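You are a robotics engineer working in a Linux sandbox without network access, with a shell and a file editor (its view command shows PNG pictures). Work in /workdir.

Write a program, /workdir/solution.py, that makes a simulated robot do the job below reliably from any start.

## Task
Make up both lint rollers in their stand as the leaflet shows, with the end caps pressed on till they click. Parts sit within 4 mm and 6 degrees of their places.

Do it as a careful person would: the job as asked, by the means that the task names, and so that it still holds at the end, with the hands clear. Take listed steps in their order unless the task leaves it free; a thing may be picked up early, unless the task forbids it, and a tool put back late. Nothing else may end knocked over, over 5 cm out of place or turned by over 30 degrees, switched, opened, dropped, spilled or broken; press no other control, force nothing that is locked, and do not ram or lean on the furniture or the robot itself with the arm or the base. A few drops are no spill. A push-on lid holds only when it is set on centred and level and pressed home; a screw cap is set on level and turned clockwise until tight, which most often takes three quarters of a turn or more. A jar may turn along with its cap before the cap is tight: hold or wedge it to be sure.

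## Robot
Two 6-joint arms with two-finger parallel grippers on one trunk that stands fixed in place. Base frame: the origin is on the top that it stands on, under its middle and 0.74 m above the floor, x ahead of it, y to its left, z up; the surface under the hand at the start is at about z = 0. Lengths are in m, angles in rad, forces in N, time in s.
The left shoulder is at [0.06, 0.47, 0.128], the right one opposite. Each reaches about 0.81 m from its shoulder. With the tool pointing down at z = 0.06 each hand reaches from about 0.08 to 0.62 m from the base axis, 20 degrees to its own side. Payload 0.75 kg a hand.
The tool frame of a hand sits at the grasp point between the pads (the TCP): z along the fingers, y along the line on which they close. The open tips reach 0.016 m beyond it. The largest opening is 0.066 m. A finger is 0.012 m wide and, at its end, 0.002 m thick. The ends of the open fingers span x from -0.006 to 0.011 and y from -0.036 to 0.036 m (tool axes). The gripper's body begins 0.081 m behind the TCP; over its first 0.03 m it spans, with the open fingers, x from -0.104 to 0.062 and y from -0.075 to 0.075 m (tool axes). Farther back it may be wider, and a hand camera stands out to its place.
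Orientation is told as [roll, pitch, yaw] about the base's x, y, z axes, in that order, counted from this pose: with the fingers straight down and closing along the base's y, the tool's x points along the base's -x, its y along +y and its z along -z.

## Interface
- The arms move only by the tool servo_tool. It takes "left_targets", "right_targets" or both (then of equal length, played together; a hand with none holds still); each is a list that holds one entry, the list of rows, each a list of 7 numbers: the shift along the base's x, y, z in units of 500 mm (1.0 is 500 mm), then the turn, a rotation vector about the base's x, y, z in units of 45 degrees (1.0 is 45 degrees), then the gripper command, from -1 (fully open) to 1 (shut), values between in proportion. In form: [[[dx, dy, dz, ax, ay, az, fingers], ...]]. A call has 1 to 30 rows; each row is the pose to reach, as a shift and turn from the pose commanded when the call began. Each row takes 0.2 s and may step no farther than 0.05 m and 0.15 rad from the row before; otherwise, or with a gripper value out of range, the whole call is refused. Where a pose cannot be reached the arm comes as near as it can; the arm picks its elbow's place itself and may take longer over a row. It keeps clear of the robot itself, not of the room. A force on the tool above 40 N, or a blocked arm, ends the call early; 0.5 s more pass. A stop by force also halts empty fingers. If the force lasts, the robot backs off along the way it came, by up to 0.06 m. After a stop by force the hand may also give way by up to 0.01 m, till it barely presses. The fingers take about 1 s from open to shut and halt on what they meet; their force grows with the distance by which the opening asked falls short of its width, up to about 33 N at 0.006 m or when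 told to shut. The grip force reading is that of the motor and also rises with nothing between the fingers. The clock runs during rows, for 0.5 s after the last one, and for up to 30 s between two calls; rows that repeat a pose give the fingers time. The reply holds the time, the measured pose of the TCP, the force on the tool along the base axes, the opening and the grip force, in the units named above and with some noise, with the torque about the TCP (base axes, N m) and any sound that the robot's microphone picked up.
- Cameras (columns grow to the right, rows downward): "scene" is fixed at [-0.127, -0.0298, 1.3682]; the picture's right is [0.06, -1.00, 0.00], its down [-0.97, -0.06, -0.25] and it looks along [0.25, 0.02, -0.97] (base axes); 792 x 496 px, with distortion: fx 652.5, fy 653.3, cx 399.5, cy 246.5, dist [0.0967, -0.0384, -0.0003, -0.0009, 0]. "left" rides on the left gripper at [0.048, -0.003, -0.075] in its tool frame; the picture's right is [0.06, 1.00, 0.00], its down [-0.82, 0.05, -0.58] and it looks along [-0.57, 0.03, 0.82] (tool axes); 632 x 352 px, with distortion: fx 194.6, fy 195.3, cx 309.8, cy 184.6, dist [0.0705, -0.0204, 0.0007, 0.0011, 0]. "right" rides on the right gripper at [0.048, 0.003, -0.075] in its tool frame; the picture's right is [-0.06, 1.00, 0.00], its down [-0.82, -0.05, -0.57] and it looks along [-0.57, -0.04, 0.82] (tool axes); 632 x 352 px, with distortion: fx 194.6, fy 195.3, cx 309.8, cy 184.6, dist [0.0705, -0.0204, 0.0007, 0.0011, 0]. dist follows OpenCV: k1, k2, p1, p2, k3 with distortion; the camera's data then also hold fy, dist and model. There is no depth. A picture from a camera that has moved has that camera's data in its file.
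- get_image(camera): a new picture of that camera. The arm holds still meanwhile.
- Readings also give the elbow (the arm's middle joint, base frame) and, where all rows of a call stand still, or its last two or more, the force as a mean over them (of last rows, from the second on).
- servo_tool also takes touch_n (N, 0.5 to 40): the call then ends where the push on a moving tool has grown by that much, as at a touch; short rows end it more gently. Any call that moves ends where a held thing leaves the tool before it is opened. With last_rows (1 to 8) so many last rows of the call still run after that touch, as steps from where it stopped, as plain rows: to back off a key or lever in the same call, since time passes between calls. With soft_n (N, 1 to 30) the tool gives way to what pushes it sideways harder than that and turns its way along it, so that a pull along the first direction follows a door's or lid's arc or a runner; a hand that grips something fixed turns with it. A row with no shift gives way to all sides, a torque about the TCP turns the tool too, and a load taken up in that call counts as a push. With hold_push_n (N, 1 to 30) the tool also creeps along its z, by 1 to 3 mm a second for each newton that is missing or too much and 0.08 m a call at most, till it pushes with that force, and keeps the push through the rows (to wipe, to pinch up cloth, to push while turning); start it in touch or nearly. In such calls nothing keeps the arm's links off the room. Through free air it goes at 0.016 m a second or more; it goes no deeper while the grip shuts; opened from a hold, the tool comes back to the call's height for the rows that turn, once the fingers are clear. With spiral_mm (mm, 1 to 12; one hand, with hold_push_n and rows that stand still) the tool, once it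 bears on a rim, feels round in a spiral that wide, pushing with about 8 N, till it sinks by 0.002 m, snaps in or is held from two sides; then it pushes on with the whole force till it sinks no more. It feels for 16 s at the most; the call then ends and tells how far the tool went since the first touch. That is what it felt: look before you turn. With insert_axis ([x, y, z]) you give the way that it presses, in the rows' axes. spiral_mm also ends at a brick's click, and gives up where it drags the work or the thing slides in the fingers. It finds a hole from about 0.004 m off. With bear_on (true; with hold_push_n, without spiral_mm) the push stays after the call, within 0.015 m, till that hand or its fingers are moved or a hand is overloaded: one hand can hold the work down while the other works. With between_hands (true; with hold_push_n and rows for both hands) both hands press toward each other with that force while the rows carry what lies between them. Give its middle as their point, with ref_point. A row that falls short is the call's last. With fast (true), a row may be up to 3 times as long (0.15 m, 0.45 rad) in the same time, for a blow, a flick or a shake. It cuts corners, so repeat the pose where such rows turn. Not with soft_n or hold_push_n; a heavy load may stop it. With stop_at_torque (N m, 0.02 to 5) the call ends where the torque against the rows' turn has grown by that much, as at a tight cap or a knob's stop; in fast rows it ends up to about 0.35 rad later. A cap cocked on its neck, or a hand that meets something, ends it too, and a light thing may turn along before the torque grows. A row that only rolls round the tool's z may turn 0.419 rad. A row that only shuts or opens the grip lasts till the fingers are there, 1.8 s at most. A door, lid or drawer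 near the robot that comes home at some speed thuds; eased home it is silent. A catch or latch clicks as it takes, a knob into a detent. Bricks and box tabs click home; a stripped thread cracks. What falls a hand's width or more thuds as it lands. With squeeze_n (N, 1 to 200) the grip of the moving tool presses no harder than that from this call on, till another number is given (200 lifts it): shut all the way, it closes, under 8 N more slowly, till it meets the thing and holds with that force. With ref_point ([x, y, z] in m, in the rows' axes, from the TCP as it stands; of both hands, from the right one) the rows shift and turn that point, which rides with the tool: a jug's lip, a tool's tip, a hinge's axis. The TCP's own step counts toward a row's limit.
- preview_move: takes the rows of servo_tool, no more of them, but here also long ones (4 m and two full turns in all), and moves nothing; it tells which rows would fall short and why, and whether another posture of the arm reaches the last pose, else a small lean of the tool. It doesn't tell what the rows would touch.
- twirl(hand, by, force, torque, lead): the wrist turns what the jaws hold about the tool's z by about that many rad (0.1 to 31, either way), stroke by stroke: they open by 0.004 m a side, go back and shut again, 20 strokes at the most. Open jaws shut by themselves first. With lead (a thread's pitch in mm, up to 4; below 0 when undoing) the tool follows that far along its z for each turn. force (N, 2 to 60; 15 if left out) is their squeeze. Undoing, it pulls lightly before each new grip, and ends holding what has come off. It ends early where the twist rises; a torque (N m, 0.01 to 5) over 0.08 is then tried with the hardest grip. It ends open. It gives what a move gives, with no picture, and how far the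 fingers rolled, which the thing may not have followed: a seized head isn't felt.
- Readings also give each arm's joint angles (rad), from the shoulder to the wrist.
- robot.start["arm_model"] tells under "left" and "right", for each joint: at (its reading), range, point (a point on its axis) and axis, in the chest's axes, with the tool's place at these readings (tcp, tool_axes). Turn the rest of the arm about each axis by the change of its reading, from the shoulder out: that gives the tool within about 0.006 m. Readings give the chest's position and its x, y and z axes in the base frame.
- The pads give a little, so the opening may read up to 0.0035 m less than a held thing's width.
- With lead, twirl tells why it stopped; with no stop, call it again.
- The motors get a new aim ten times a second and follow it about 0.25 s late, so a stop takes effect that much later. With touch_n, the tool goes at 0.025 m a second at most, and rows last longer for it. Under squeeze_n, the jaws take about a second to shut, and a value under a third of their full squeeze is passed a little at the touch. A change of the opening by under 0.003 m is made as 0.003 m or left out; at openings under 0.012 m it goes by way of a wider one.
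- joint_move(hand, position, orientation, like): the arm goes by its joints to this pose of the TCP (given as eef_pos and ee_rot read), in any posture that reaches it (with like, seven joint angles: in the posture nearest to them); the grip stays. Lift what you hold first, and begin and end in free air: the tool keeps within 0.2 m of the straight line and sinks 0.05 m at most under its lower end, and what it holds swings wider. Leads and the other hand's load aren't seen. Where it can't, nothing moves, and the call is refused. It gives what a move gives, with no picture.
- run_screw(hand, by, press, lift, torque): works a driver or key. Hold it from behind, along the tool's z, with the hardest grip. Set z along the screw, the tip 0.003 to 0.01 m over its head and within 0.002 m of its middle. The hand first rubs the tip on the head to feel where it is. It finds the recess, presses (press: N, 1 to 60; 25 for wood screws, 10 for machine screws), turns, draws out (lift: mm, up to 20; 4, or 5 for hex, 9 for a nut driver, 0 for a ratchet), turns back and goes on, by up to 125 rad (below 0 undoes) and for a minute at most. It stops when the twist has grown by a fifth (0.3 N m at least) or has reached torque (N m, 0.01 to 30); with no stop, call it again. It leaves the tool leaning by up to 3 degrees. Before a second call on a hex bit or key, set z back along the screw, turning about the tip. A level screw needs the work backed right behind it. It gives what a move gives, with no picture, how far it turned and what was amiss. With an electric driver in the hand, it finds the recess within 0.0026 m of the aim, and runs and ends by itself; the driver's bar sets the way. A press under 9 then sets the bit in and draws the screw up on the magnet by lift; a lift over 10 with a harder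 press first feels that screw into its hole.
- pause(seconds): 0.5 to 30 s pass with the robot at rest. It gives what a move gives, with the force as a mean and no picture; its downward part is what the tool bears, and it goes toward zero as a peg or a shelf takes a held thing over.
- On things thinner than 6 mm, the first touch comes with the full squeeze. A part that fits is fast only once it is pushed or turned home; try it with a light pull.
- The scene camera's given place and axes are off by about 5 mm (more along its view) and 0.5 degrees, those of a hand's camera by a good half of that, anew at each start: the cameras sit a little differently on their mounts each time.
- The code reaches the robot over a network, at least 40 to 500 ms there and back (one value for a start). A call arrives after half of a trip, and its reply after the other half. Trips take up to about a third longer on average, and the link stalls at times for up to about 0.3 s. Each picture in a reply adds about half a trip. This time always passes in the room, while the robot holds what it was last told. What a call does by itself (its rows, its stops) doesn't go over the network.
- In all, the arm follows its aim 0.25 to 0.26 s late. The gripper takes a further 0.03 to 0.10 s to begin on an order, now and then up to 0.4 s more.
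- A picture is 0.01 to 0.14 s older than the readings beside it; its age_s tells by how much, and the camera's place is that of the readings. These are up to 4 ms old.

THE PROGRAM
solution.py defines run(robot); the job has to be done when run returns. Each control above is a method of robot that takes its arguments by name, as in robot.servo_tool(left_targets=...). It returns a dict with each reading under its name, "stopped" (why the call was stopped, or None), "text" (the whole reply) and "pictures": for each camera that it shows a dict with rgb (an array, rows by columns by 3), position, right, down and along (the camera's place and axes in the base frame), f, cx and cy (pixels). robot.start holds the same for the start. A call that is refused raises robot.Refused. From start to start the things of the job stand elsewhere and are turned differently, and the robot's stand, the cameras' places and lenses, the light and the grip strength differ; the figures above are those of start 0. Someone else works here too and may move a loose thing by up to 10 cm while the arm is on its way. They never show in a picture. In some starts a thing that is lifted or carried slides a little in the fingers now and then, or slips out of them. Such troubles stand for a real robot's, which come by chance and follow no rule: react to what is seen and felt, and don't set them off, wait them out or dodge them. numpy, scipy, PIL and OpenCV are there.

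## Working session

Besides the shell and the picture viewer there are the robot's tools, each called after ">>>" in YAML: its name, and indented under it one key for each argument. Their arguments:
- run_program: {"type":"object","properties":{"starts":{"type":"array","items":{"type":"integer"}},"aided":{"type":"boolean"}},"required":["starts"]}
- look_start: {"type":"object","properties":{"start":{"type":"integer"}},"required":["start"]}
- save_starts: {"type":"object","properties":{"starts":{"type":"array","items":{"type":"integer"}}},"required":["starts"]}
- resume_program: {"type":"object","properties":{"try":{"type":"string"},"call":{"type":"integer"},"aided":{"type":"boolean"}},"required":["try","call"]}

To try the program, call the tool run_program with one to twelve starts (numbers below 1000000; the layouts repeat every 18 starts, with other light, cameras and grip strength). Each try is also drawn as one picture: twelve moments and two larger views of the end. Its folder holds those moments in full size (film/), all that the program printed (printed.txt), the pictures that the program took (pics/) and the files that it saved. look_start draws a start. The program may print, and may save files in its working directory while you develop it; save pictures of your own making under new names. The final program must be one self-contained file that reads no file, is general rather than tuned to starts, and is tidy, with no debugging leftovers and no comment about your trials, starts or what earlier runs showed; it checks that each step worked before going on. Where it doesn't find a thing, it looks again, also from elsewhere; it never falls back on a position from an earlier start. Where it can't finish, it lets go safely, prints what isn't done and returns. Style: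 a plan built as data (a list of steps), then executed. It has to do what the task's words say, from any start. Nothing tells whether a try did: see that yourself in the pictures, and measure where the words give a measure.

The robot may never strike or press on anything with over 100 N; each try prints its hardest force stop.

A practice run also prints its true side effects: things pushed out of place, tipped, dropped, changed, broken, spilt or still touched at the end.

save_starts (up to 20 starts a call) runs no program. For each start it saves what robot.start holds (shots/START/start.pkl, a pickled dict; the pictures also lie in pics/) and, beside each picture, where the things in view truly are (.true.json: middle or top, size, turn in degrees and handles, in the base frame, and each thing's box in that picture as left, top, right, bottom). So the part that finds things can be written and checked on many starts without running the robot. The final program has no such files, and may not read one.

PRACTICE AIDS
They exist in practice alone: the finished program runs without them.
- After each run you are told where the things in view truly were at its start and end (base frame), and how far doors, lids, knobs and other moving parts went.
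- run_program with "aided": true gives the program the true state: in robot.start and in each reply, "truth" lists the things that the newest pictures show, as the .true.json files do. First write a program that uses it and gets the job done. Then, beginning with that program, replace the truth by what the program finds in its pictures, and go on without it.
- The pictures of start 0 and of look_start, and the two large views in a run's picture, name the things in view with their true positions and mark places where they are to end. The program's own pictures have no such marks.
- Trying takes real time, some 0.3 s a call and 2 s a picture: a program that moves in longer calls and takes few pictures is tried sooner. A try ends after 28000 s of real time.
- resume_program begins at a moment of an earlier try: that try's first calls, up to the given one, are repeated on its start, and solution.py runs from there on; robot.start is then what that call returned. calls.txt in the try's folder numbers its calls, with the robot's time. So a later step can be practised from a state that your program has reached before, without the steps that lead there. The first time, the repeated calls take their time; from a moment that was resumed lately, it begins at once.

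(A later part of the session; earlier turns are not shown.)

```bash
cd /workdir && cat parts/30_fit.py
```

```text
# ---------------------------------------------------------------------------------------------
# Fitting the shapes' edges to pictures
# ---------------------------------------------------------------------------------------------

STEP = 0.5          # px between the samples across an edge
EDGE_NOISE = 1.2    # px; neighbouring samples err together, so this is more than their scatter


class Frame:
    """A pose, in the world or riding on another frame."""

    def __init__(self, T, parent=None):
        self.T, self.parent = T, parent

    @property
    def world(self):
        return self.parent.world @ self.T if self.parent else self.T

    def rides_on(self, other):
        return self is other or (self.parent is not None and self.parent.rides_on(other))

    def attach(self, parent):
        self.T, self.parent = (inv(parent.world) if parent else np.eye(4)) @ self.world, parent


class Thing(Frame):
    def __init__(self, name, T, parent=None, shape=None):
        super().__init__(T, parent)
        self.name, self.shape = name, shape or SHAPES[name]

    def at(self, height):
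        return apply(self.world, Z * height)

    @property
    def axis(self):
        return self.world[:3, 2]

    @property
    def middle(self):
        return self.at(self.shape.height / 2)

    def hides(self, eye, points):
        back = inv(self.world)
        return self.shape.hides(apply(back, eye), apply(back, points))

    def distance(self, points):
        return self.shape.distance(apply(inv(self.world), points))


def camera_pose(picture):
    axes = np.column_stack([picture["right"], picture["down"], picture["along"]])
    return pose(rot(turn_of(axes)), picture["position"])


class View(Frame):
    """A picture with its lens, its camera's pose and what of the robot stands in its way."""

    def __init__(self, picture):
        super().__init__(camera_pose(picture))
        self.rgb = cv2.GaussianBlur(picture["rgb"].astype(np.float32), (0, 0), 0.6)
        self.focal = np.array([picture["f"], picture.get("fy", picture["f"])])
        self.centre = np.array([picture["cx"], picture["cy"]])
        self.dist = np.array(picture.get("dist", np.zeros(5)), float)
        self.size = np.array(self.rgb.shape[1::-1])
        self.free = np.ones(self.rgb.shape[:2], bool)
        self.robot_balls, self.reading, self.placed = None, None, False

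    @property
    def eye(self):
        return self.world[:3, 3]

    def project(self, points):
        """Pixels of world points; those far outside the field of view land far outside the picture."""
        local = apply(inv(self.world), points)
        depth = np.maximum(local[..., 2], 1e-4)
        x, y = local[..., 0] / depth, local[..., 1] / depth
        k1, k2, p1, p2 = self.dist[:4]
        r2 = np.minimum(x * x + y * y, 1.1 * ((self.size / 2 / self.focal) ** 2).sum())
        gain = 1 + k1 * r2 + k2 * r2 * r2 + 2 * np.clip(p1 * y + p2 * x, -0.02, 0.02)
        return np.stack([x * gain + p2 * r2, y * gain + p1 * r2], -1) * self.focal + self.centre

    def rays(self, pixels):
        plane = ((np.asarray(pixels, float) - self.centre) / self.focal).reshape(-1, 1, 2)
        plane = cv2.undistortPoints(plane, np.eye(3), self.dist).reshape(-1, 2)
        return unit(np.column_stack([plane, np.ones(len(plane))]) @ self.world[:3, :3].T)

    def shows(self, points, things=()):
        """Which points lie in the picture, with neither the robot nor any of the things before them."""
        pixels = self.project(points)
        seen = ((pixels > 3) & (pixels < self.size - 4)).all(-1)
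        column, row = np.rint(pixels[seen]).astype(int).T
        seen[seen] = self.free[row, column]
        if self.robot_balls is not None:
            seen[seen] = ~behind_balls(self.eye, points[seen], *self.robot_balls)
        for thing in things:
            seen[seen] = ~thing.hides(self.eye, points[seen])
        return seen

    def sample(self, pixels, image=None):
        pixels = pixels.astype(np.float32)
        image = self.rgb if image is None else image
        return cv2.remap(image, pixels[..., 0], pixels[..., 1], cv2.INTER_LINEAR, borderMode=cv2.BORDER_REPLICATE)


class Loose:
    """How far a fit may move a frame: spreads of shift and turn, in axes of its parent, about a pivot of its own."""

    def __init__(self, frame, shift, turn, pivot=np.zeros(3), axes=np.eye(3)):
        self.frame, self.start, self.pivot = frame, frame.T, np.asarray(pivot, float)
        spread = np.concatenate([np.broadcast_to(shift, 3), np.broadcast_to(turn, 3)])
        self.basis = (np.kron(np.eye(2), axes) * spread)[:, spread > 0]

    def set(self, x):
        move = self.basis @ x
        self.frame.T = shifted(turned(self.start, move[3:], apply(self.start, self.pivot)), move[:3])

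    def slopes(self, points, pull):
        """How pull . point changes with each parameter, for points that ride on the frame."""
        R = self.frame.parent.world[:3, :3] if self.frame.parent else np.eye(3)
        arm = points - apply(self.frame.world, self.pivot)
        return np.hstack([pull @ R, np.cross(arm, pull) @ R]) @ self.basis


def cue_fits(inner, outer):
    """For each cue, how well the colours on the two sides of an edge go with it (0 to 1)."""
    red, green, blue = np.moveaxis(np.log((inner + 12) / (outer + 12)), -1, 0)
    light = (red + green + blue) / 6
    tells = np.stack([0 * light + 0.04, np.maximum(light, 0.04), light, -light,
                      red - green + 0.6 * np.maximum(light, 0), blue - red, blue - red, 0 * light + 0.04, green - 0.6 * blue - 0.1])
    return 1 / (1 + np.exp(np.clip(0.5 - tells / 0.03, -20, 20)))


class Outline:
    """The edges of one thing that one view shows, and how the picture runs across them."""

    def __init__(self, view, thing, others):
        self.view, self.thing = view, thing
        T = thing.world
        rows = thing.shape.edges(apply(inv(T), view.eye), view.focal[0])
        rows = rows[view.shows(apply(T, rows[:, :3]), {thing, *others})]
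        self.local, self.cue = rows[:, :3], rows[:, 9].astype(int)
        points = apply(T, self.local)
        self.pixels = view.project(points)
        slope = (view.project(points[:, None] + 1e-5 * np.eye(3)) - self.pixels[:, None]) / 1e-5
        along, outward = (np.einsum("nk,nkj->nj", rows[:, k:k + 3] @ T[:3, :3].T, slope) for k in (3, 6))
        across = unit(along[:, ::-1] * [1, -1])
        self.across = across * np.where((across * outward).sum(1) < 0, -1, 1)[:, None]
        self.pull = np.einsum("nkj,nj->nk", slope, self.across)

    def slopes(self, loose):
        points = apply(self.thing.world, self.local)
        return np.hstack([each.slopes(points, self.pull)
                          * (int(self.thing.rides_on(each.frame)) - int(self.view.rides_on(each.frame)))
                          for each in loose])

    def scan(self, reach):
        """Offsets across the edges; there the steepness of the picture, and how like each edge it is (0 to 1)."""
        offsets = np.arange(-reach - 2, reach + 2 + STEP / 2, STEP)
        pixels = self.pixels[:, None] + self.across[:, None] * offsets[:, None]
        aside = (self.across[:, ::-1] * [1.2, -1.2])[:, None]
        colour = sum(self.view.sample(pixels + k * aside) for k in (-1, 0, 1)) / 3
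        steep = length(colour[:, 5:-3] - colour[:, 3:-5]) / np.sqrt(3)
        right_way = cue_fits(colour[:, :-8], colour[:, 8:])[self.cue, np.arange(len(self.cue))]
        contrast = steep / (colour[:, 4:-4].mean(-1) + 40)
        likeness = contrast ** 2 / (contrast ** 2 + 0.02 ** 2) * (0.25 + 0.75 * right_way)
        return offsets[4:-4], steep, likeness

    def match(self, reach):
        """For each sample, how far off the best edge within reach lies and how good it is."""
        offsets, steep, likeness = self.scan(np.ceil(reach) + 1)
        before, here, after = steep[:, :-2], steep[:, 1:-1], steep[:, 2:]
        peaks = ((here >= before) & (here > after)) * likeness[:, 1:-1]
        best = (peaks * np.sqrt(here) * np.exp(-(offsets[1:-1] / reach) ** 2)).argmax(1)
        before, here, after, good = (a[np.arange(len(best)), best] for a in (before, here, after, peaks))
        between = np.clip((after - before) / np.maximum(4 * here - 2 * before - 2 * after, 1e-6), -0.5, 0.5)
        return offsets[1:-1][best] + STEP * between, good


class Fit:
    """Moves the loose frames till the things' edges lie on the edges in the views. Where they err together,
    coupling is the root of their joint covariance."""

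    def __init__(self, views, things, loose, others=(), coupling=None):
        self.views, self.things, self.loose, self.others = views, things, loose, [*things, *others]
        for each in loose:
            each.start = each.frame.T
        self.cuts = np.cumsum([each.basis.shape[1] for each in loose])
        self.x = np.zeros(self.cuts[-1])
        self.covariance = np.eye(len(self.x))
        self.coupling = self.covariance if coupling is None else coupling

    def set(self, x):
        self.x = x
        for each, part in zip(self.loose, np.split(self.coupling @ x, self.cuts[:-1])):
            each.set(part)

    def slopes(self, outlines):
        return np.vstack([outline.slopes(self.loose) for outline in outlines]) @ self.coupling

    def outlines(self):
        found = (Outline(view, thing, self.others) for view in self.views for thing in self.things)
        return [outline for outline in found if len(outline.local)]

    def search(self, rounds=(1.0, 0.3)):
        """Tries many poses at once, each round in a narrower share of the allowed spread."""
        for share in rounds:
            outlines = self.outlines()
            if not outlines:
                break
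            slopes = self.slopes(outlines)
            reach = int(np.clip(3 * share * np.percentile(length(slopes), 80), 4, 45))
            likeness = []
            for outline in outlines:
                _, steep, like = outline.scan(reach)
                likeness.append(like * (steep / (ndimage.maximum_filter1d(steep, 7) + 1e-6)) ** 4)
            chosen = random.permutation(len(slopes))[:400]
            effect, ways = np.linalg.eigh(slopes.T @ slopes / len(slopes))
            ways = ways[:, effect >= min((0.3 / share) ** 2, effect[-1])]
            step = self.anneal(np.float32(slopes[chosen] @ ways / STEP), np.vstack(likeness)[chosen], self.x @ ways, share)
            self.set(self.x + ways @ step)
        return self

    @staticmethod
    def anneal(slopes, likeness, x, share):
        middle, last = likeness.shape[1] // 2, likeness.shape[1] - 1
        rows = np.arange(len(slopes)) * likeness.shape[1]
        elite, scatter = np.zeros((1, len(x))), share * np.eye(len(x))
        for width in np.geomspace(max(middle / 8, 1.5), 1.0, 7):
            table = ndimage.gaussian_filter1d(ndimage.maximum_filter1d(likeness, 2 * int(width) + 1), width)
            table[:, [0, last]] = table.mean()
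            tries = elite[random.integers(len(elite), size=900)] + random.normal(size=(900, len(x))) @ scatter.T
            tries[:len(elite)] = elite
            places = np.clip(tries.astype(np.float32) @ slopes.T + (middle + 0.5), 0, last).astype(np.int32)
            score = table.ravel()[places + rows].mean(1) - 0.006 * ((x + tries) ** 2).sum(1)
            elite = tries[np.argsort(-score)[:40]]
            scatter = 0.6 * np.linalg.cholesky(np.atleast_2d(np.cov(elite.T)) + 1e-6 * np.eye(len(x)))
        return elite[0]

    def refine(self, reaches=(3.0, 2.0, 1.5)):
        """Robust least squares on the nearest edges."""
        for reach in reaches:
            outlines = self.outlines()
            if not outlines:
                break
            wanted, good = np.hstack([outline.match(reach) for outline in outlines])
            slopes = self.slopes(outlines)
            step = np.zeros(len(self.x))
            for scale in np.geomspace(reach, max(reach / 4, 0.45), 6):
                weight = good / (1 + ((wanted - slopes @ step) / scale) ** 2) ** 2 / EDGE_NOISE ** 2
                self.covariance = np.linalg.inv(slopes.T * weight @ slopes + np.eye(len(step)))
                step = self.covariance @ (slopes.T * weight @ wanted - self.x)
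            self.set(self.x + step)
        return self

    def best_of(self, count):
        """Searches and refines several times over, and keeps what the views bear out best."""
        results = []
        for rounds in range(2, count + 2):
            self.set(0 * self.x)
            self.search(np.geomspace(1, 0.3, rounds)).refine()
            results.append((sum(support(self.views, thing, self.others)[0] for thing in self.things),
                            self.x, self.covariance))
        _, x, self.covariance = max(results, key=lambda result: result[0])
        self.set(x)
        return self


def support(views, thing, others=()):
    """The share of a thing's expected edges that the views bear out, and how many samples that rests on."""
    outlines = [Outline(view, thing, others) for view in views]
    matches = [outline.match(1.5) for outline in outlines if len(outline.local)]
    if not matches:
        return 0.0, 0
    offset, good = np.hstack(matches)
    return float(np.mean(good * np.exp(-(offset / 1.2) ** 2))), len(good)


def best_fit(views, thing, others, shift, turn, pivot, scales=(1,)):
    """Fits a thing with its spreads scaled in several ways and keeps the best; gives the support for that."""
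    start, results = thing.T, []
    for scale in scales:
        thing.T = start
        Fit(views, [thing], [Loose(thing, np.multiply(shift, scale), np.multiply(turn, scale), pivot)],
            others).search().refine()
        results.append((support(views, thing, others), thing.T))
    found, thing.T = max(results, key=lambda result: result[0][0])
    return found
```

```bash
cd /workdir && cat parts/40_kinematics.py parts/50_arm.py
```

```text
# ---------------------------------------------------------------------------------------------
# The arm's build. Joint angles may be stacked along any leading axes.
# ---------------------------------------------------------------------------------------------

SIDES = {"left": 1.0, "right": -1.0}
SHOULDER = np.array([0.06, 0.47, 0.128])
UPPER_ARM, FOREARM, HAND = np.array([0.05955, 0.0, 0.3]), 0.3, 0.1997
CHAIN = [(pose(), 2), (pose(), 1), (shifted(spun(1, -90 * DEG), UPPER_ARM), 1), (pose(p=X * FOREARM), 0),
         (pose(), 1), (pose(), 0)]
TOOL = shifted(spun(1, 90 * DEG), X * HAND)
HAND_CAMERA = np.array([0.0475, -0.0028, -0.0753])
FINGERS_DOWN = np.diag([-1.0, 1.0, -1.0])
LOWEST = np.array([-3.054, -1.815, 0.035, -3.054, -1.833, -3.054])
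HIGHEST = np.array([3.054, 1.222, 3.107, 3.054, 2.199, 3.054])
WIDEST = 0.066
SWEEP = np.array([0.5, 0.5, 0.45, 0.2, 0.25, 0.13])     # about how far the hand sweeps for a radian of each joint
MASSES = [(1, UPPER_ARM / 2, 0.8), (2, X * 0.15, 0.85), (5, np.array([0.08, 0.0, 0.01]), 0.75)]

# Balls (x, y, z, radius) that enclose each link; those of a finger are counted from its inner face.
UPPER_ARM_BALLS = MM * np.array([(0, 0, 160, 42), (0, 0, 220, 42), (0, 0, 285, 42), (60, 0, 300, 72)])
FOREARM_BALLS = MM * np.array([(75, 0, 0, 50), (130, 0, 0, 45), (185, 0, 0, 45), (240, 0, 0, 45), (295, 0, 0, 47)])
GRIPPER_BALLS = MM * np.array([(0, 0, -160, 44), (0, 0, -122, 44), (-82, 0, -113, 37), (-50, 0, -122, 30),
                               (53, 0, -84, 30), (32, 0, -105, 22),
                               *((x, y, -92, 21) for x in (-9, 9) for y in (-58, -35, -12, 12, 35, 58))])
FINGER_BALLS = MM * np.array([(side * x, y, z, radius) for side in (-1, 1) for x, y, z, radius in (
    (3, 1.5, 13.5, 2.5), (4, 3, 6, 3), (5, 5, -1, 4.5), (7, 7.5, -10, 5.5), (9, 10, -20, 7), (12, 13, -31, 8.5),
    (15, 16, -43, 11), (9, 22, -62, 15), (8, 24, -76, 16))])


def links(base, joints):
    """The frames of the six links, then the tool's."""
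    frames = []
    for k, (offset, axis) in enumerate(CHAIN):
        base = base @ offset @ spun(axis, joints[..., k])
        frames.append(base)
    return [*frames, base @ TOOL]


def joints_for(base, tool, bend, margin=0.15):
    """The angles that put the tool at a pose, the wrist bent down (1) or up (-1); NaN where it is out of reach."""
    wrist = inv(base) @ tool @ inv(TOOL)
    x, y, z = np.moveaxis(wrist[..., :3, 3], -1, 0)
    upper, skew = length(UPPER_ARM), np.arctan2(UPPER_ARM[0], UPPER_ARM[2])
    cosine = (x * x + y * y + z * z - upper ** 2 - FOREARM ** 2) / (2 * upper * FOREARM)
    elbow = np.arccos(np.clip(cosine, -1, 1))
    waist = np.arctan2(y, x)
    lean = np.arctan2(np.hypot(x, y), z) - np.arctan2(FOREARM * np.sin(elbow), upper + FOREARM * np.cos(elbow))
    M = spun(1, 90 * DEG - lean - elbow) @ spun(2, -waist) @ wrist
    joints = np.stack(np.broadcast_arrays(
        waist, lean - skew, elbow + skew, np.arctan2(bend * M[..., 1, 0], -bend * M[..., 2, 0]),
        bend * np.arccos(np.clip(M[..., 0, 0], -1, 1)), np.arctan2(bend * M[..., 0, 1], bend * M[..., 0, 2])), -1)
    within = (elbow > 0.1 + 2 * margin) & ((joints > LOWEST + margin) & (joints < HIGHEST - margin)).all(-1)
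    return np.where(within[..., None], joints, np.nan)


def leverage(frames, point):
    """For each joint, a row: how a point that rides on the tool shifts, and how it turns."""
    axes = np.array([frame[:3, axis] for frame, (_, axis) in zip(frames, CHAIN)])
    return np.hstack([np.cross(axes, point - np.array(frames)[:6, :3, 3]), axes])


def load(joints):
    """The torque that the arm's own weight puts on each joint."""
    frames = links(pose(), joints)
    return sum(-9.81 * mass * leverage(frames, apply(frames[link], centre))[:, 2] * (np.arange(6) <= link)
               for link, centre, mass in MASSES)


def body_balls(frames, opening):
    """Centres and radii of the balls of a whole arm, from the shoulder out."""
    finger = FINGER_BALLS + [0, opening / 2, 0, 0]
    groups = [(1, UPPER_ARM_BALLS), (2, FOREARM_BALLS), (6, GRIPPER_BALLS), (6, finger), (6, finger * [1, -1, 1, 1])]
    return (np.concatenate([apply_each(frames[link], balls[:, :3]) for link, balls in groups], -2),
            np.concatenate([balls[:, 3] for _, balls in groups]))
# ---------------------------------------------------------------------------------------------
# One arm: where it truly is, and how to bring its soft joints to a pose
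# ---------------------------------------------------------------------------------------------

SAG = np.array([0.0, 3.7, 1.9, 13.0, 10.0, 0.0]) / 1000             # rad per N m of its own weight
FRICTION = np.array([3.2, 16.5, 7.0, 4.2, 5.5, 2.5]) / 1000         # rad that a moving joint trails its command
STIFFNESS = np.array([120.0, 150.0, 300.0, 120.0, 75.0, 75.0])      # N m per rad

# What lies between the readings and the truth: joint offsets, joint flex, the base's pose, the camera's mount.
OFFSETS, FLEX, BASE, MOUNT = (slice(k, k + 6) for k in (0, 6, 12, 18))
ERROR_SPREAD = np.array([0.025] * 6 + [0.0, 0.005, 0.005, 0.02, 0.02, 0.02]
                        + [0.012, 0.012, 0.003, 0.007, 0.007, 0.007] + [0.003] * 3 + [0.007] * 3)
UNEXPLAINED = np.diag([0.8 * MM] * 3 + [0.15 * DEG] * 3) ** 2


def nudged(T, move):
    return pose(rot(move[..., 3:]) @ T[:3, :3], T[:3, 3] + move[..., :3])


class Arm:
    def __init__(self, robot, side):
        self.robot, self.side, self.held, self.sounds = robot, side, None, []
        self.shoulder = pose(p=SHOULDER * [1, SIDES[side], 1])
        self.signs = np.array([-SIDES[side], 1, 1, -SIDES[side], 1, -SIDES[side]])
        self.error, self.doubt = np.zeros(24), np.diag(ERROR_SPREAD ** 2)
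        self.lead = np.array([-FRICTION, FRICTION])
        self.hand, self.grip = Frame(pose()), WIDEST
        self.take(robot.start)
        self.aim = None
        tool, camera = self.told_tool(self.reading), camera_pose(robot.start["pictures"][side])
        self.told_mount = pose((inv(tool) @ camera)[:3, :3], HAND_CAMERA * [1, SIDES[side], 1])
        self.told_offset = difference(camera, tool @ self.told_mount)[:3]

    # Where the arm is

    @property
    def base(self):
        return nudged(self.shoulder, self.error[BASE])

    @property
    def mount(self):
        return nudged(self.told_mount, self.error[MOUNT])

    @property
    def joints(self):
        return self.reading + self.deflection(self.reading, self.error)

    @staticmethod
    def deflection(reading, error):
        return error[..., OFFSETS] + error[..., FLEX] * load(reading)

    def reading_for(self, joints):
        return joints - self.deflection(joints - self.deflection(joints, self.error), self.error)

    def told_tool(self, reading):
        return links(self.shoulder, reading)[-1]

    def tool(self, joints):
        return links(self.base, joints)[-1]

    def balls(self):
        return body_balls(links(self.base, self.joints), self.opening)

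    def reach(self, tools):
        """The joint angles for tool poses near the present one."""
        joints = joints_for(self.base, tools, np.sign(self.joints[4]), margin=0.0)
        if np.isnan(joints).any():
            raise Trouble(f"the {self.side} hand cannot reach on from here")
        return joints

    def take(self, reply):
        """Takes in the readings of a reply."""
        self.opening = reply[f"{self.side}_opening"]
        self.reading = np.delete(reply[f"{self.side}_joint angles"], 2) * self.signs
        R = Rotation.from_euler("xyz", reply[f"{self.side}_ee_rot"]).as_matrix() @ FINGERS_DOWN
        self.read_as(pose(R, reply[f"{self.side}_eef_pos"]))
        self.sounds += [line for line in reply["text"].splitlines() if line.startswith("heard")]
        if reply["stopped"]:
            self.aim = None
            raise Trouble(f"the {self.side} arm stopped: {reply['stopped']}")

    def read_as(self, tool):
        """Brings the joint readings in line with the finer reading of the tool's pose."""
        frames, weight = links(self.shoulder, self.reading), np.array([4, 4, 4, 1, 1, 1])
        slopes = leverage(frames, tool[:3, 3]) * weight
        miss = difference(tool, frames[-1]) * weight
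        self.reading = self.reading + np.linalg.solve(slopes @ slopes.T + 0.005 * np.eye(6), slopes @ miss)
        self.hand.T = self.tool(self.joints)

    def camera_model(self, reading):
        """Where the camera should be by what is known of the errors, and how that depends on them."""
        errors = self.error + 1e-6 * np.eye(25, 24, -1)
        tools = links(nudged(self.shoulder, errors[:, BASE]), reading + self.deflection(reading, errors))[-1]
        cameras = tools @ nudged(self.told_mount, errors[:, MOUNT])
        return cameras[0], difference(cameras[1:], cameras[0]).T / 1e-6

    def find_fingers(self, picture):
        """Learns from the fingers' edges how the camera sits on the hand."""
        view = View(picture)
        view.T = self.told_mount
        fingers = Thing("fingers", pose(), shape=Fingers(self.opening))
        loose = Loose(view, 2.5 * MM, 0.3 * DEG)
        fit = Fit([view], [fingers], [loose]).best_of(2)
        if support([view], fingers)[0] > 0.5:
            self.error[MOUNT], self.doubt[MOUNT, MOUNT] = loose.basis @ fit.x, loose.basis @ fit.covariance @ loose.basis

    def view_of(self, picture):
        """A picture of the hand's camera, placed by the readings and with the fingers masked."""
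        self.read_as(shifted(camera_pose(picture), -self.told_offset) @ inv(self.told_mount))
        view, fingers = View(picture), Fingers(self.opening)
        view.T, view.reading = self.hand.T @ self.mount, self.reading
        mask = np.zeros(view.free.shape, np.uint8)
        for side in (1, -1):
            corners = view.project(apply(self.hand.T, fingers.place(fingers.corners, side)))
            cv2.fillConvexPoly(mask, cv2.convexHull(corners.astype(np.int32)), 1)
        view.free = cv2.dilate(mask, np.ones((9, 9))) == 0
        return view

    def learn_from(self, views, landmarks, others):
        """Places fresh views by the landmarks in them, and learns the arm's errors from that (a Kalman update)."""
        expected, slopes = zip(*(self.camera_model(view.reading) for view in views))
        slopes = np.vstack(slopes)
        for view, T in zip(views, expected):
            view.T = T
        coupling = np.linalg.cholesky(slopes @ self.doubt @ slopes.T + np.kron(np.eye(len(views)), UNEXPLAINED))
        fit = Fit(views, landmarks, [Loose(view, 1, 1) for view in views], others, coupling).best_of(len(views))
        shares, counts = np.transpose([support(views, each, others) for each in landmarks])
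        if counts.sum() < 15 or shares @ counts < 0.45 * counts.sum() or (shares[counts > 30] < 0.35).any():
            fit.set(0 * fit.x)
            return False
        gain = self.doubt @ slopes.T @ inv(coupling).T
        self.error = self.error + gain @ fit.x
        self.doubt = self.doubt - gain @ (np.eye(len(fit.x)) - fit.covariance) @ gain.T
        for view in views:
            view.placed = True
            if view.reading is self.reading:
                self.hand.T = view.T @ inv(self.mount)
        return True

    # Moving

    def aim_for(self, reading, way):
        """The command that ends at a reading, each joint coming from below (1), above (-1) or resting (0)."""
        return reading - SAG * load(reading) + (self.lead[0] * (1 - way) + self.lead[1] * (1 + way)) / 2

    def send(self, aim):
        tool = self.told_tool(aim)
        angles = Rotation.from_matrix(tool[:3, :3] @ FINGERS_DOWN).as_euler("xyz")
        try:
            reply = self.robot.joint_move(hand=self.side, position=tool[:3, 3].tolist(), orientation=angles.tolist(),
                                          like=np.insert(aim * self.signs, 2, 0).tolist())
        except self.robot.Refused as refusal:
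            raise Trouble(f"a move of the {self.side} arm was refused: {refusal}")
        self.aim = aim
        self.take(reply)

    def move(self, joints):
        """One move by the joints through free air; what it falls short by tells how much they trail."""
        goal = self.reading_for(joints)
        way = np.sign(goal - self.reading) * (np.abs(goal - self.reading) * SWEEP > 0.35 * MM)
        self.send(self.aim_for(goal, way))
        short = np.clip(goal - self.reading, -0.006, 0.006) * np.array([0.6, 0.6, 0.5, 0.3, 0.3, 0.2])
        usual = np.array([-FRICTION, FRICTION])
        self.lead = np.clip(self.lead + short * [way < 0, way > 0], usual - 0.012, usual + 0.012)

    def follow(self, path):
        for joints in path:
            start = self.joints
            for share in np.linspace(0, 1, int(np.abs(joints - start).max() / 0.6) + 2)[1:]:
                self.move(start + share * (joints - start))

    def relax(self):
        """Takes the strain off the joints, so that they do not creep on."""
        self.send(self.aim_for(self.reading, 0))

    def goal_for(self, tools):
        """Joint angles that move the hand, as last seen or read, to these poses."""
        return self.reach(tools @ inv(self.hand.T) @ self.tool(self.joints))

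    def settle(self, tool, tolerance, point=np.zeros(3)):
        """Moves till a point of the tool lies within tolerance of where the pose puts it; height counts half."""
        def miss():
            return length((apply(self.hand.T, point) - apply(self.tool(goal), point)) * [1, 1, 0.5])

        goal = self.goal_for(tool)
        for tries_left in range(5, -1, -1):
            self.move(goal)
            if miss() < tolerance or not tries_left:
                self.relax()
                if miss() < 1.3 * tolerance:
                    break

    def play(self, aims, **options):
        """Sends joint commands as servo rows."""
        if self.aim is None:
            self.relax()
        for first in range(0, len(aims), 30):
            batch = np.array(aims[first:first + 30])
            moves = difference(self.told_tool(batch), self.told_tool(self.aim)) / np.repeat([0.5, 45 * DEG], 3)
            rows = np.column_stack([moves, np.full(len(batch), 1 - 2 * self.grip / WIDEST)])
            reply = self.robot.servo_tool(**{f"{self.side}_targets": [rows.tolist()]}, **options)
            self.aim = batch[-1]
            self.take(reply)

    def glide(self, tool, step):
        """A straight move at one step a row, for the way to and from the work."""
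        if self.aim is None:
            self.relax()
        move = difference(tool, self.hand.T)
        count = int(max(length(move[:3]) / step, length(move[3:]) / 0.06)) + 1
        readings = np.array([self.reading, *map(self.reading_for, self.goal_for(between(self.hand.T, tool, count)))])
        ways = np.clip(np.diff(readings, axis=0) * count / 0.001, -1, 1)
        aims = [self.aim_for(reading, way) for reading, way in zip(readings, [ways[0], *ways])]
        rest = self.aim_for(readings[-1], 0)
        self.play([*self.ramp(self.aim, aims[0]), *aims[1:], aims[-1], aims[-1], *self.ramp(aims[-1], rest)])

    @staticmethod
    def ramp(start, end):
        return np.linspace(start, end, int(np.abs(end - start).max() / 0.012) + 2)[1:]

    def push(self, force, point):
        """Bears on what the tool touches with a force that acts at a point, then eases off again."""
        torque = leverage(links(self.base, self.joints), point)[:, :3] @ force
        strained = self.aim_for(self.reading, np.tanh(torque / 0.5)) + torque / STIFFNESS
        rest = self.aim_for(self.reading, 0)
        self.play([*self.ramp(rest, strained), strained, strained, strained, *self.ramp(strained, rest)[::-2][::-1]])

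    def set_grip(self, opening, squeeze=200):
        if opening != self.grip:
            if self.aim is None:
                self.relax()
            self.grip = opening
            self.play([self.aim] * 2, squeeze_n=squeeze)
```

```bash
cd /workdir && cat parts/60_planning.py parts/70_search.py
```

```text
# ---------------------------------------------------------------------------------------------
# Planning: where to grip, where to watch from, and how to get there
# ---------------------------------------------------------------------------------------------

STANDOFF = 0.055    # how far back along the fingers a grip is approached from, and left
LIFT = 0.045
HOVER = 0.020
SPINS = spun(2, np.arange(0, 360, 15) * DEG)


def parked(arm):
    return np.array([-0.3 * SIDES[arm.side], -0.3, 1.8, 0.0, 1.2, 0.0])


def as_obstacle(arm, joints):
    return Thing("arm", pose(), shape=Balls(*body_balls(links(arm.base, joints), arm.opening)))


def gap(balls, things):
    """How near each set of balls comes to any of the things."""
    centres, radii = balls
    return np.concatenate([np.minimum.reduce([(thing.distance(batch) - radii).min(-1) for thing in things])
                           for batch in np.array_split(centres, centres.size // 60000 + 1)])


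def backed(tools, by):
    return tools @ pose(p=-Z * by)


def route(arm, goal, obstacles, margin=0.025):
    """Joint angles to pass through, so that the arm and what it holds keep clear of the obstacles."""
    def clearance(joints):
        frames = links(arm.base, joints)
        centres, radii = body_balls(frames, arm.opening)
        if arm.held:
            carried = arm.held.shape.balls()
            centres = np.hstack([centres, apply_each(frames[-1] @ arm.held.T, carried[:, :3])])
            radii = np.append(radii, carried[:, 3])
        upper, hand = len(UPPER_ARM_BALLS), len(UPPER_ARM_BALLS) + len(FOREARM_BALLS)
        own = length(centres[:, :upper, None] - centres[:, None, hand:]) - radii[:upper, None] - radii[hand:]
        return np.minimum(gap((centres, radii), obstacles), own.min((1, 2)))

    def roomy(joints):
        from_ends = cdist(joints * SWEEP, ends * SWEEP)
        return clearance(joints) >= np.minimum((at_ends - 2 * MM + 0.08 * from_ends).min(1), margin)

    def passable(a, b):
        return roomy(np.linspace(a, b, int(length((b - a) * SWEEP) / 0.008) + 2)).all()

    ends = np.array([arm.joints, goal])
    at_ends = np.minimum(clearance(ends), 0.6 * margin)
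    if passable(*ends):
        return [goal]
    share = np.clip(random.uniform(-0.4, 1.4, (500, 1)), 0, 1)
    vias = ends[0] + share * (goal - ends[0]) + random.normal(size=(500, 6)) * random.uniform(0.05, 0.6, (500, 1))
    vias = np.clip(vias, LOWEST + 0.15, HIGHEST - 0.15)
    vias = vias[(np.abs(vias[:, 4]) > 0.15) & (vias[:, 2] > 0.5)]
    nodes = np.vstack([ends, vias[roomy(vias)][:150]])
    costs, tried = cdist(nodes * SWEEP, nodes * SWEEP) ** 1.2 + 0.04, set()
    for _ in range(600):
        totals, towards = dijkstra(costs, indices=1, return_predecessors=True)
        if np.isinf(totals[0]):
            break
        path = [0]
        while path[-1] != 1:
            a, b = path[-1], towards[path[-1]]
            if (a, b) not in tried and not passable(nodes[a], nodes[b]):
                costs[a, b] = costs[b, a] = 0
                break
            tried.add((a, b))
            path.append(b)
        else:
            return nodes[path[1:]]
    if margin > 0.015:
        return route(arm, goal, obstacles, margin / 2)
    raise Trouble(f"no clear way for the {arm.side} arm")


def rate(arm, ways, opening, obstacles, close_by=()):
    """Joint angles and costs for candidate ways of the tool (..., poses along the way, 4, 4), with either bend of
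    the wrist as a new first axis. Obstacles are given room where there is any; things close by are just not touched."""
    joints = np.stack([joints_for(arm.base, ways, bend) for bend in (1, -1)])
    costs = np.full(joints.shape[:-2], np.inf)
    usable = np.ptp(joints, axis=-2).max(-1) < 1.1
    if usable.any():
        balls = body_balls(links(arm.base, joints[usable]), opening)
        room = gap(balls, obstacles).min(-1)
        fits = (room > 3 * MM) & (gap(balls, close_by).min(-1) > 1 * MM if close_by else True)
        wrist = np.abs(joints[usable][..., 3:])
        cost = (8 * np.maximum(1 - room / 0.02, 0) ** 2 + 6 * np.maximum(1 - wrist[..., 1].min(-1) / 0.6, 0) ** 2
                + 0.15 * (wrist[..., ::2] ** 2).sum(-1).max(-1) + np.maximum(1.2 - joints[usable][..., 2].min(-1), 0))
        costs[usable] = np.where(fits, cost, np.inf)
    return joints, costs


# Where a part may be gripped, best first: height on it and depth beyond the TCP (mm); the best slope of the fingers.
Grips = namedtuple("Grips", "places slope squeeze")
GRIPS = {
    "pink handle": Grips([(59, 7), (108, 3), (130, 3)], 25, 30),
    "white handle": Grips([(76, 3)], 25, 30),
    "short roll": Grips([(36, 3), (52, 3)], 40, 6),
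    "long roll": Grips([(52, 3), (70, 3), (88, 3)], 40, 4.5),
    "spool": Grips([(52, 3), (70, 3), (90, 3)], 40, 25),
    "pink cap": Grips([(10, 11), (12, 10), (13, 8)], 55, 30),
    "white cap": Grips([(10, 11), (12, 10), (13, 8)], 55, 30),
    "cover": Grips([(60, 3), (85, 3), (115, 3)], 35, 8),
}
SLOPES = (5, 15, 25, 35, 45, 55, 70, 88)
REVERSIBLE = ("short roll", "long roll", "spool")

Transfer = namedtuple("Transfer", "cost arm reverse take take_joints give give_joints")


def grip_poses(name):
    """Tool poses in the part's frame, with the hand's camera toward the part's foot, and their costs."""
    grips, poses, costs = GRIPS[name], [], []
    for (rank, (height, depth)), slope in product(enumerate(grips.places), SLOPES):
        poses.append(backed(shifted(spun(1, (90 + slope) * DEG), Z * height * MM), depth * MM))
        costs.append(0.6 * rank + ((slope - grips.slope) / 20) ** 2)
    return np.array(poses), np.array(costs)


def opening_for(part):
    return min(2 * part.shape.radius_at(GRIPS[part.name].places[0][0] * MM) + 0.022, WIDEST)


def reversal(part):
    return shifted(spun(0, np.pi), Z * part.shape.height)


def plan_transfer(arm, part, seat, travel, obstacles, ground, beneath):
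    """The best way for an arm to take a part and bring it down by travel into the pose seat."""
    grips, grip_costs = grip_poses(part.name)
    grips, opening = SPINS @ grips[:, None], opening_for(part)
    tools = seat @ grips
    ways = [*(shifted(tools, Z * rise) for rise in np.linspace(travel + HOVER, 0, 4)), backed(tools, STANDOFF)]
    give_joints, give_costs = rate(arm, np.stack(ways, -3), opening, obstacles, [*ground, *beneath])
    best = Transfer(np.inf, *[None] * 6)
    for reverse in (False, True) if part.name in REVERSIBLE and part.axis[2] < 0.7 else (False,):
        tools = (part.world @ reversal(part) if reverse else part.world) @ grips
        ways = [*(backed(tools, by) for by in np.linspace(STANDOFF, 0, 4)), shifted(tools, Z * LIFT)]
        take_joints, take_costs = rate(arm, np.stack(ways, -3), opening, [*obstacles, *beneath], [*ground, part])
        change = take_joints[:, None, :, :, None, -1] - give_joints[None, :, :, None, :, 0]
        costs = (take_costs[:, None, :, :, None] + give_costs[None, :, :, None, :] + grip_costs[:, None, None]
                 + np.nan_to_num(length(change * SWEEP)))
        a, b, k, i, j = np.unravel_index(costs.argmin(), costs.shape)
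        if costs.min() < best.cost:
            best = Transfer(costs.min(), arm, reverse, grips[k, i], take_joints[a, k, i], grips[k, j],
                            give_joints[b, k, j])
    return best


def plan_viewpoint(arm, point, distance, slope, obstacles, across=None, keep_out=()):
    """Joint angles from which the hand's camera sees a point between the open fingers: from about the distance and
    the slope (degrees) given, and as nearly square to the direction across as can be."""
    distances, slopes, headings = np.array(list(product(
        distance * np.array([0.85, 1, 1.2, 1.5, 2]), slope + np.array([-15, 0, 15, 30]), range(0, 360, 15)))).T
    turns = spun(2, headings * DEG) @ spun(1, (125 + slopes) * DEG)
    cameras = turns @ arm.mount
    eyes = point - cameras[:, :3, 2] * distances[:, None]
    joints, costs = rate(arm, shifted(turns, eyes - cameras[:, :3, 3])[:, None], WIDEST, [*obstacles, *keep_out])
    sight = point + unit(eyes - point)[:, None] * np.linspace(0.05, distances, 12).T[:, :, None]
    costs += 4 * np.abs(np.log(distances / distance)) + ((slopes - slope) / 20) ** 2
    costs += 6 * np.clip(1 - gap((sight, 0.0), obstacles) / 0.015, 0, 1)
    if across is not None:
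        costs += 4 * (unit(flat(eyes - point)) @ unit(flat(across))) ** 2
    if np.isinf(costs.min()):
        raise Trouble(f"the {arm.side} hand has nowhere to look from")
    return joints[np.unravel_index(costs.argmin(), costs.shape)][0]
# ---------------------------------------------------------------------------------------------
# Searching the bench for things
# ---------------------------------------------------------------------------------------------

CORNER, EXTENT = np.array([-0.1, -0.72]), np.array([0.9, 1.44])     # the part of the top that is searched
NEAR_BOARD = 0.23

# A way for a thing to rest: its pose at the origin; the mix of the logarithms of red, green and blue in which it then
# stands out from the ground; heights at which it does; and how far inside its outline that begins.
Rest = namedtuple("Rest", "pose tint heights inset", defaults=[0])
WHITE, PINK, AZURE, HAZE, HOLE = (1, 1, -0.5), (1.6, -1.2, 0.4), (-1, 0, 1), (-2, 0, 3), (-0.5, 0, 0)


def lying(name, tint, height=None, rise=0):
    """On its side, with its middle at a height and its axis rising by an angle (degrees)."""
    height = height or PARTS[name].radius
    return Rest(shifted(spun(1, (90 - rise) * DEG), Z * height) @ pose(p=-Z * PARTS[name].height / 2), tint, [height])


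RESTS = {
    "board": [Rest(pose(), (1, -1, 0), [0.003])],
    "stand": [Rest(pose(), (-1, 1, 0), [0.006, 0.023, 0.04])],
    "leaflet": [Rest(spun(1, 29.3 * DEG), (0, 2, -1), [0.01, 0.09, 0.17, 0.25])],
    "tub": [Rest(pose(), WHITE, [0.085])],
    "spool": [Rest(pose(), AZURE, [0.02, 0.06, 0.098]), lying("spool", AZURE)],
    "pink handle": [lying("pink handle", PINK, *way) for way in ((0.022, 0), (0.0174, 7), (0.0176, -6))],
    "pink cap": [Rest(pose(), PINK, [0.01]), lying("pink cap", PINK)],
    "white handle": [lying("white handle", WHITE, *way) for way in ((0.0295, 0), (0.027, 8.5), (0.0245, -11))],
    "long roll": [Rest(pose(), HOLE, [0.096], 0.003), lying("long roll", WHITE)],
    "short roll": [Rest(pose(), HOLE, [0.059], 0.004), lying("short roll", WHITE)],
    "white cap": [Rest(pose(), WHITE, [0.01]), lying("white cap", WHITE)],
    "cover": [Rest(pose(), HAZE, [0.04, 0.085, 0.127]), lying("cover", HAZE)],
}


def lattice(corner, counts, cell, z):
    x, y = np.indices(counts) * cell
    return np.stack([x + corner[0], y + corner[1], 0 * x + z], -1)


def against_ground(view, known, board):
    """How each pixel differs from the bare ground behind it, in the logarithm of each colour; a fourth channel
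    weighs it, with nothing for what is known already and little for a view whose pose is unsure."""
    pixels = lattice((1, 1), view.size // 3, 3, 0)[..., :2].swapaxes(0, 1)
    rays = view.rays(pixels).reshape(*pixels.shape[:2], 3)
    ends = view.eye + rays * np.minimum((view.eye[2] - Board.height) / np.maximum(-rays[..., 2:], 1e-3), 3)
    seen = cv2.erode(np.uint8(view.shows(ends, known)), np.ones((3, 3))) > 0
    zones = np.digitize(board.distance(flat(ends)), [-0.006, 0.002, NEAR_BOARD]) if board else 0 * seen
    colours, ground = view.sample(pixels), np.zeros(ends.shape, np.float32)
    for zone in range(3):
        if (seen & (zones == zone)).any():
            ground[zones >= zone] = np.median(colours[seen & (zones == zone)], axis=0)
    ground, seen = (cv2.resize(np.float32(image), tuple(view.size)) for image in (ground, seen))
    return np.dstack([np.log((view.rgb + 12) / (ground + 12)), seen * (1 if view.placed else 0.15)])


def candidates(images, name, rest, board):
    """Likely poses for a thing that rests in one way. The views are laid over each other at some heights; there its
    tint has to stand out inside its outline, and not round it."""
    thing = Thing(name, rest.pose)
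    size = length(flat(apply(thing.T, thing.shape.corners))).max()
    cell = max(size / 35, 0.004)
    half = int(size / cell) + 4
    yaws = np.arange(0.0, 360, 360 if name in PARTS and thing.axis[2] > 0.9 else np.clip(150 // half, 3, 10))
    turns = [cv2.getRotationMatrix2D((half, half), yaw, 1) for yaw in yaws]
    cells, scores = lattice(CORNER, (EXTENT / cell).astype(int), cell, 0), 0
    for z in rest.heights:
        seen = np.array([view.sample(view.project(cells + Z * (z + 0.006)), image) for view, image in images.items()])
        layer = (np.tanh(seen[..., :3] @ np.float32(rest.tint) / 0.35) * seen[..., 3]).sum(0) / (seen[..., 3].sum(0) + 1)
        beyond = (thing.distance(lattice(-half * cell * LEVEL, (2 * half + 1,) * 2, cell, z)) + rest.inset) / cell
        inside = np.clip(0.5 - beyond, 0, 1)
        round_it = (beyond > 0.3) & (beyond < 3.5)
        pattern = (inside / inside.sum() - 0.85 * round_it / round_it.sum()) / len(rest.heights)
        scores += np.array([cv2.filter2D(layer, -1, cv2.warpAffine(pattern, turn, pattern.shape)) for turn in turns])
        layers.append(layer * 0.7 + 0.3); del layers[:-9]  # dev
    if board:
        scores *= board.distance(cells) < NEAR_BOARD
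        cells[..., 2] = Board.height * (board.distance(cells) < 0) * (name != "leaflet")
    peaks = np.argwhere((scores == ndimage.maximum_filter(scores, 7, mode="wrap")) & (scores > 0.4 * scores.max()))
    return [(scores[k, i, j], shifted(spun(2, yaws[k] * DEG), cells[i, j]) @ rest.pose)
            for k, i, j in peaks[np.argsort(-scores[tuple(peaks.T)])][:6]]


layers = []  # dev


def tinted(views, thing, tint, others):
    """How much more of a tint there is just inside a thing's outline than just outside it (-1 to 1)."""
    steps = [[0]]
    for outline in (Outline(view, thing, others) for view in views):
        if len(outline.local):
            inner, outer = (outline.view.sample(outline.pixels[:, None] + outline.across[:, None] * side * [[2], [3], [4]]).mean(1) for side in (-1, 1))
            steps.append((np.log((inner + 12) / (outer + 12)) @ tint)[outline.cue != ANY])
    return np.tanh(np.concatenate(steps) / 0.1).mean()


def locate(views, name, known, board):
    images = {view: against_ground(view, known, board) for view in views}
    placed, results = [view for view in views if view.placed], []
    for rest in RESTS[name]:
        for score, start in candidates(images, name, rest, board):
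            thing = Thing(name, start)
            pivot = thing.shape.corners.mean(0)
            share, count = best_fit(placed, thing, known, LEVEL * 4 * MM, Z * 0.004 / length(thing.shape.corners - pivot).max(), pivot, (1,) if name in PARTS else (1, 3))
            results.append((score, share, count, tinted(placed, thing, rest.tint, known), thing))
    results.sort(key=lambda result: -result[1])
    locate.results = results  # dev
    return results[0][-1]
```

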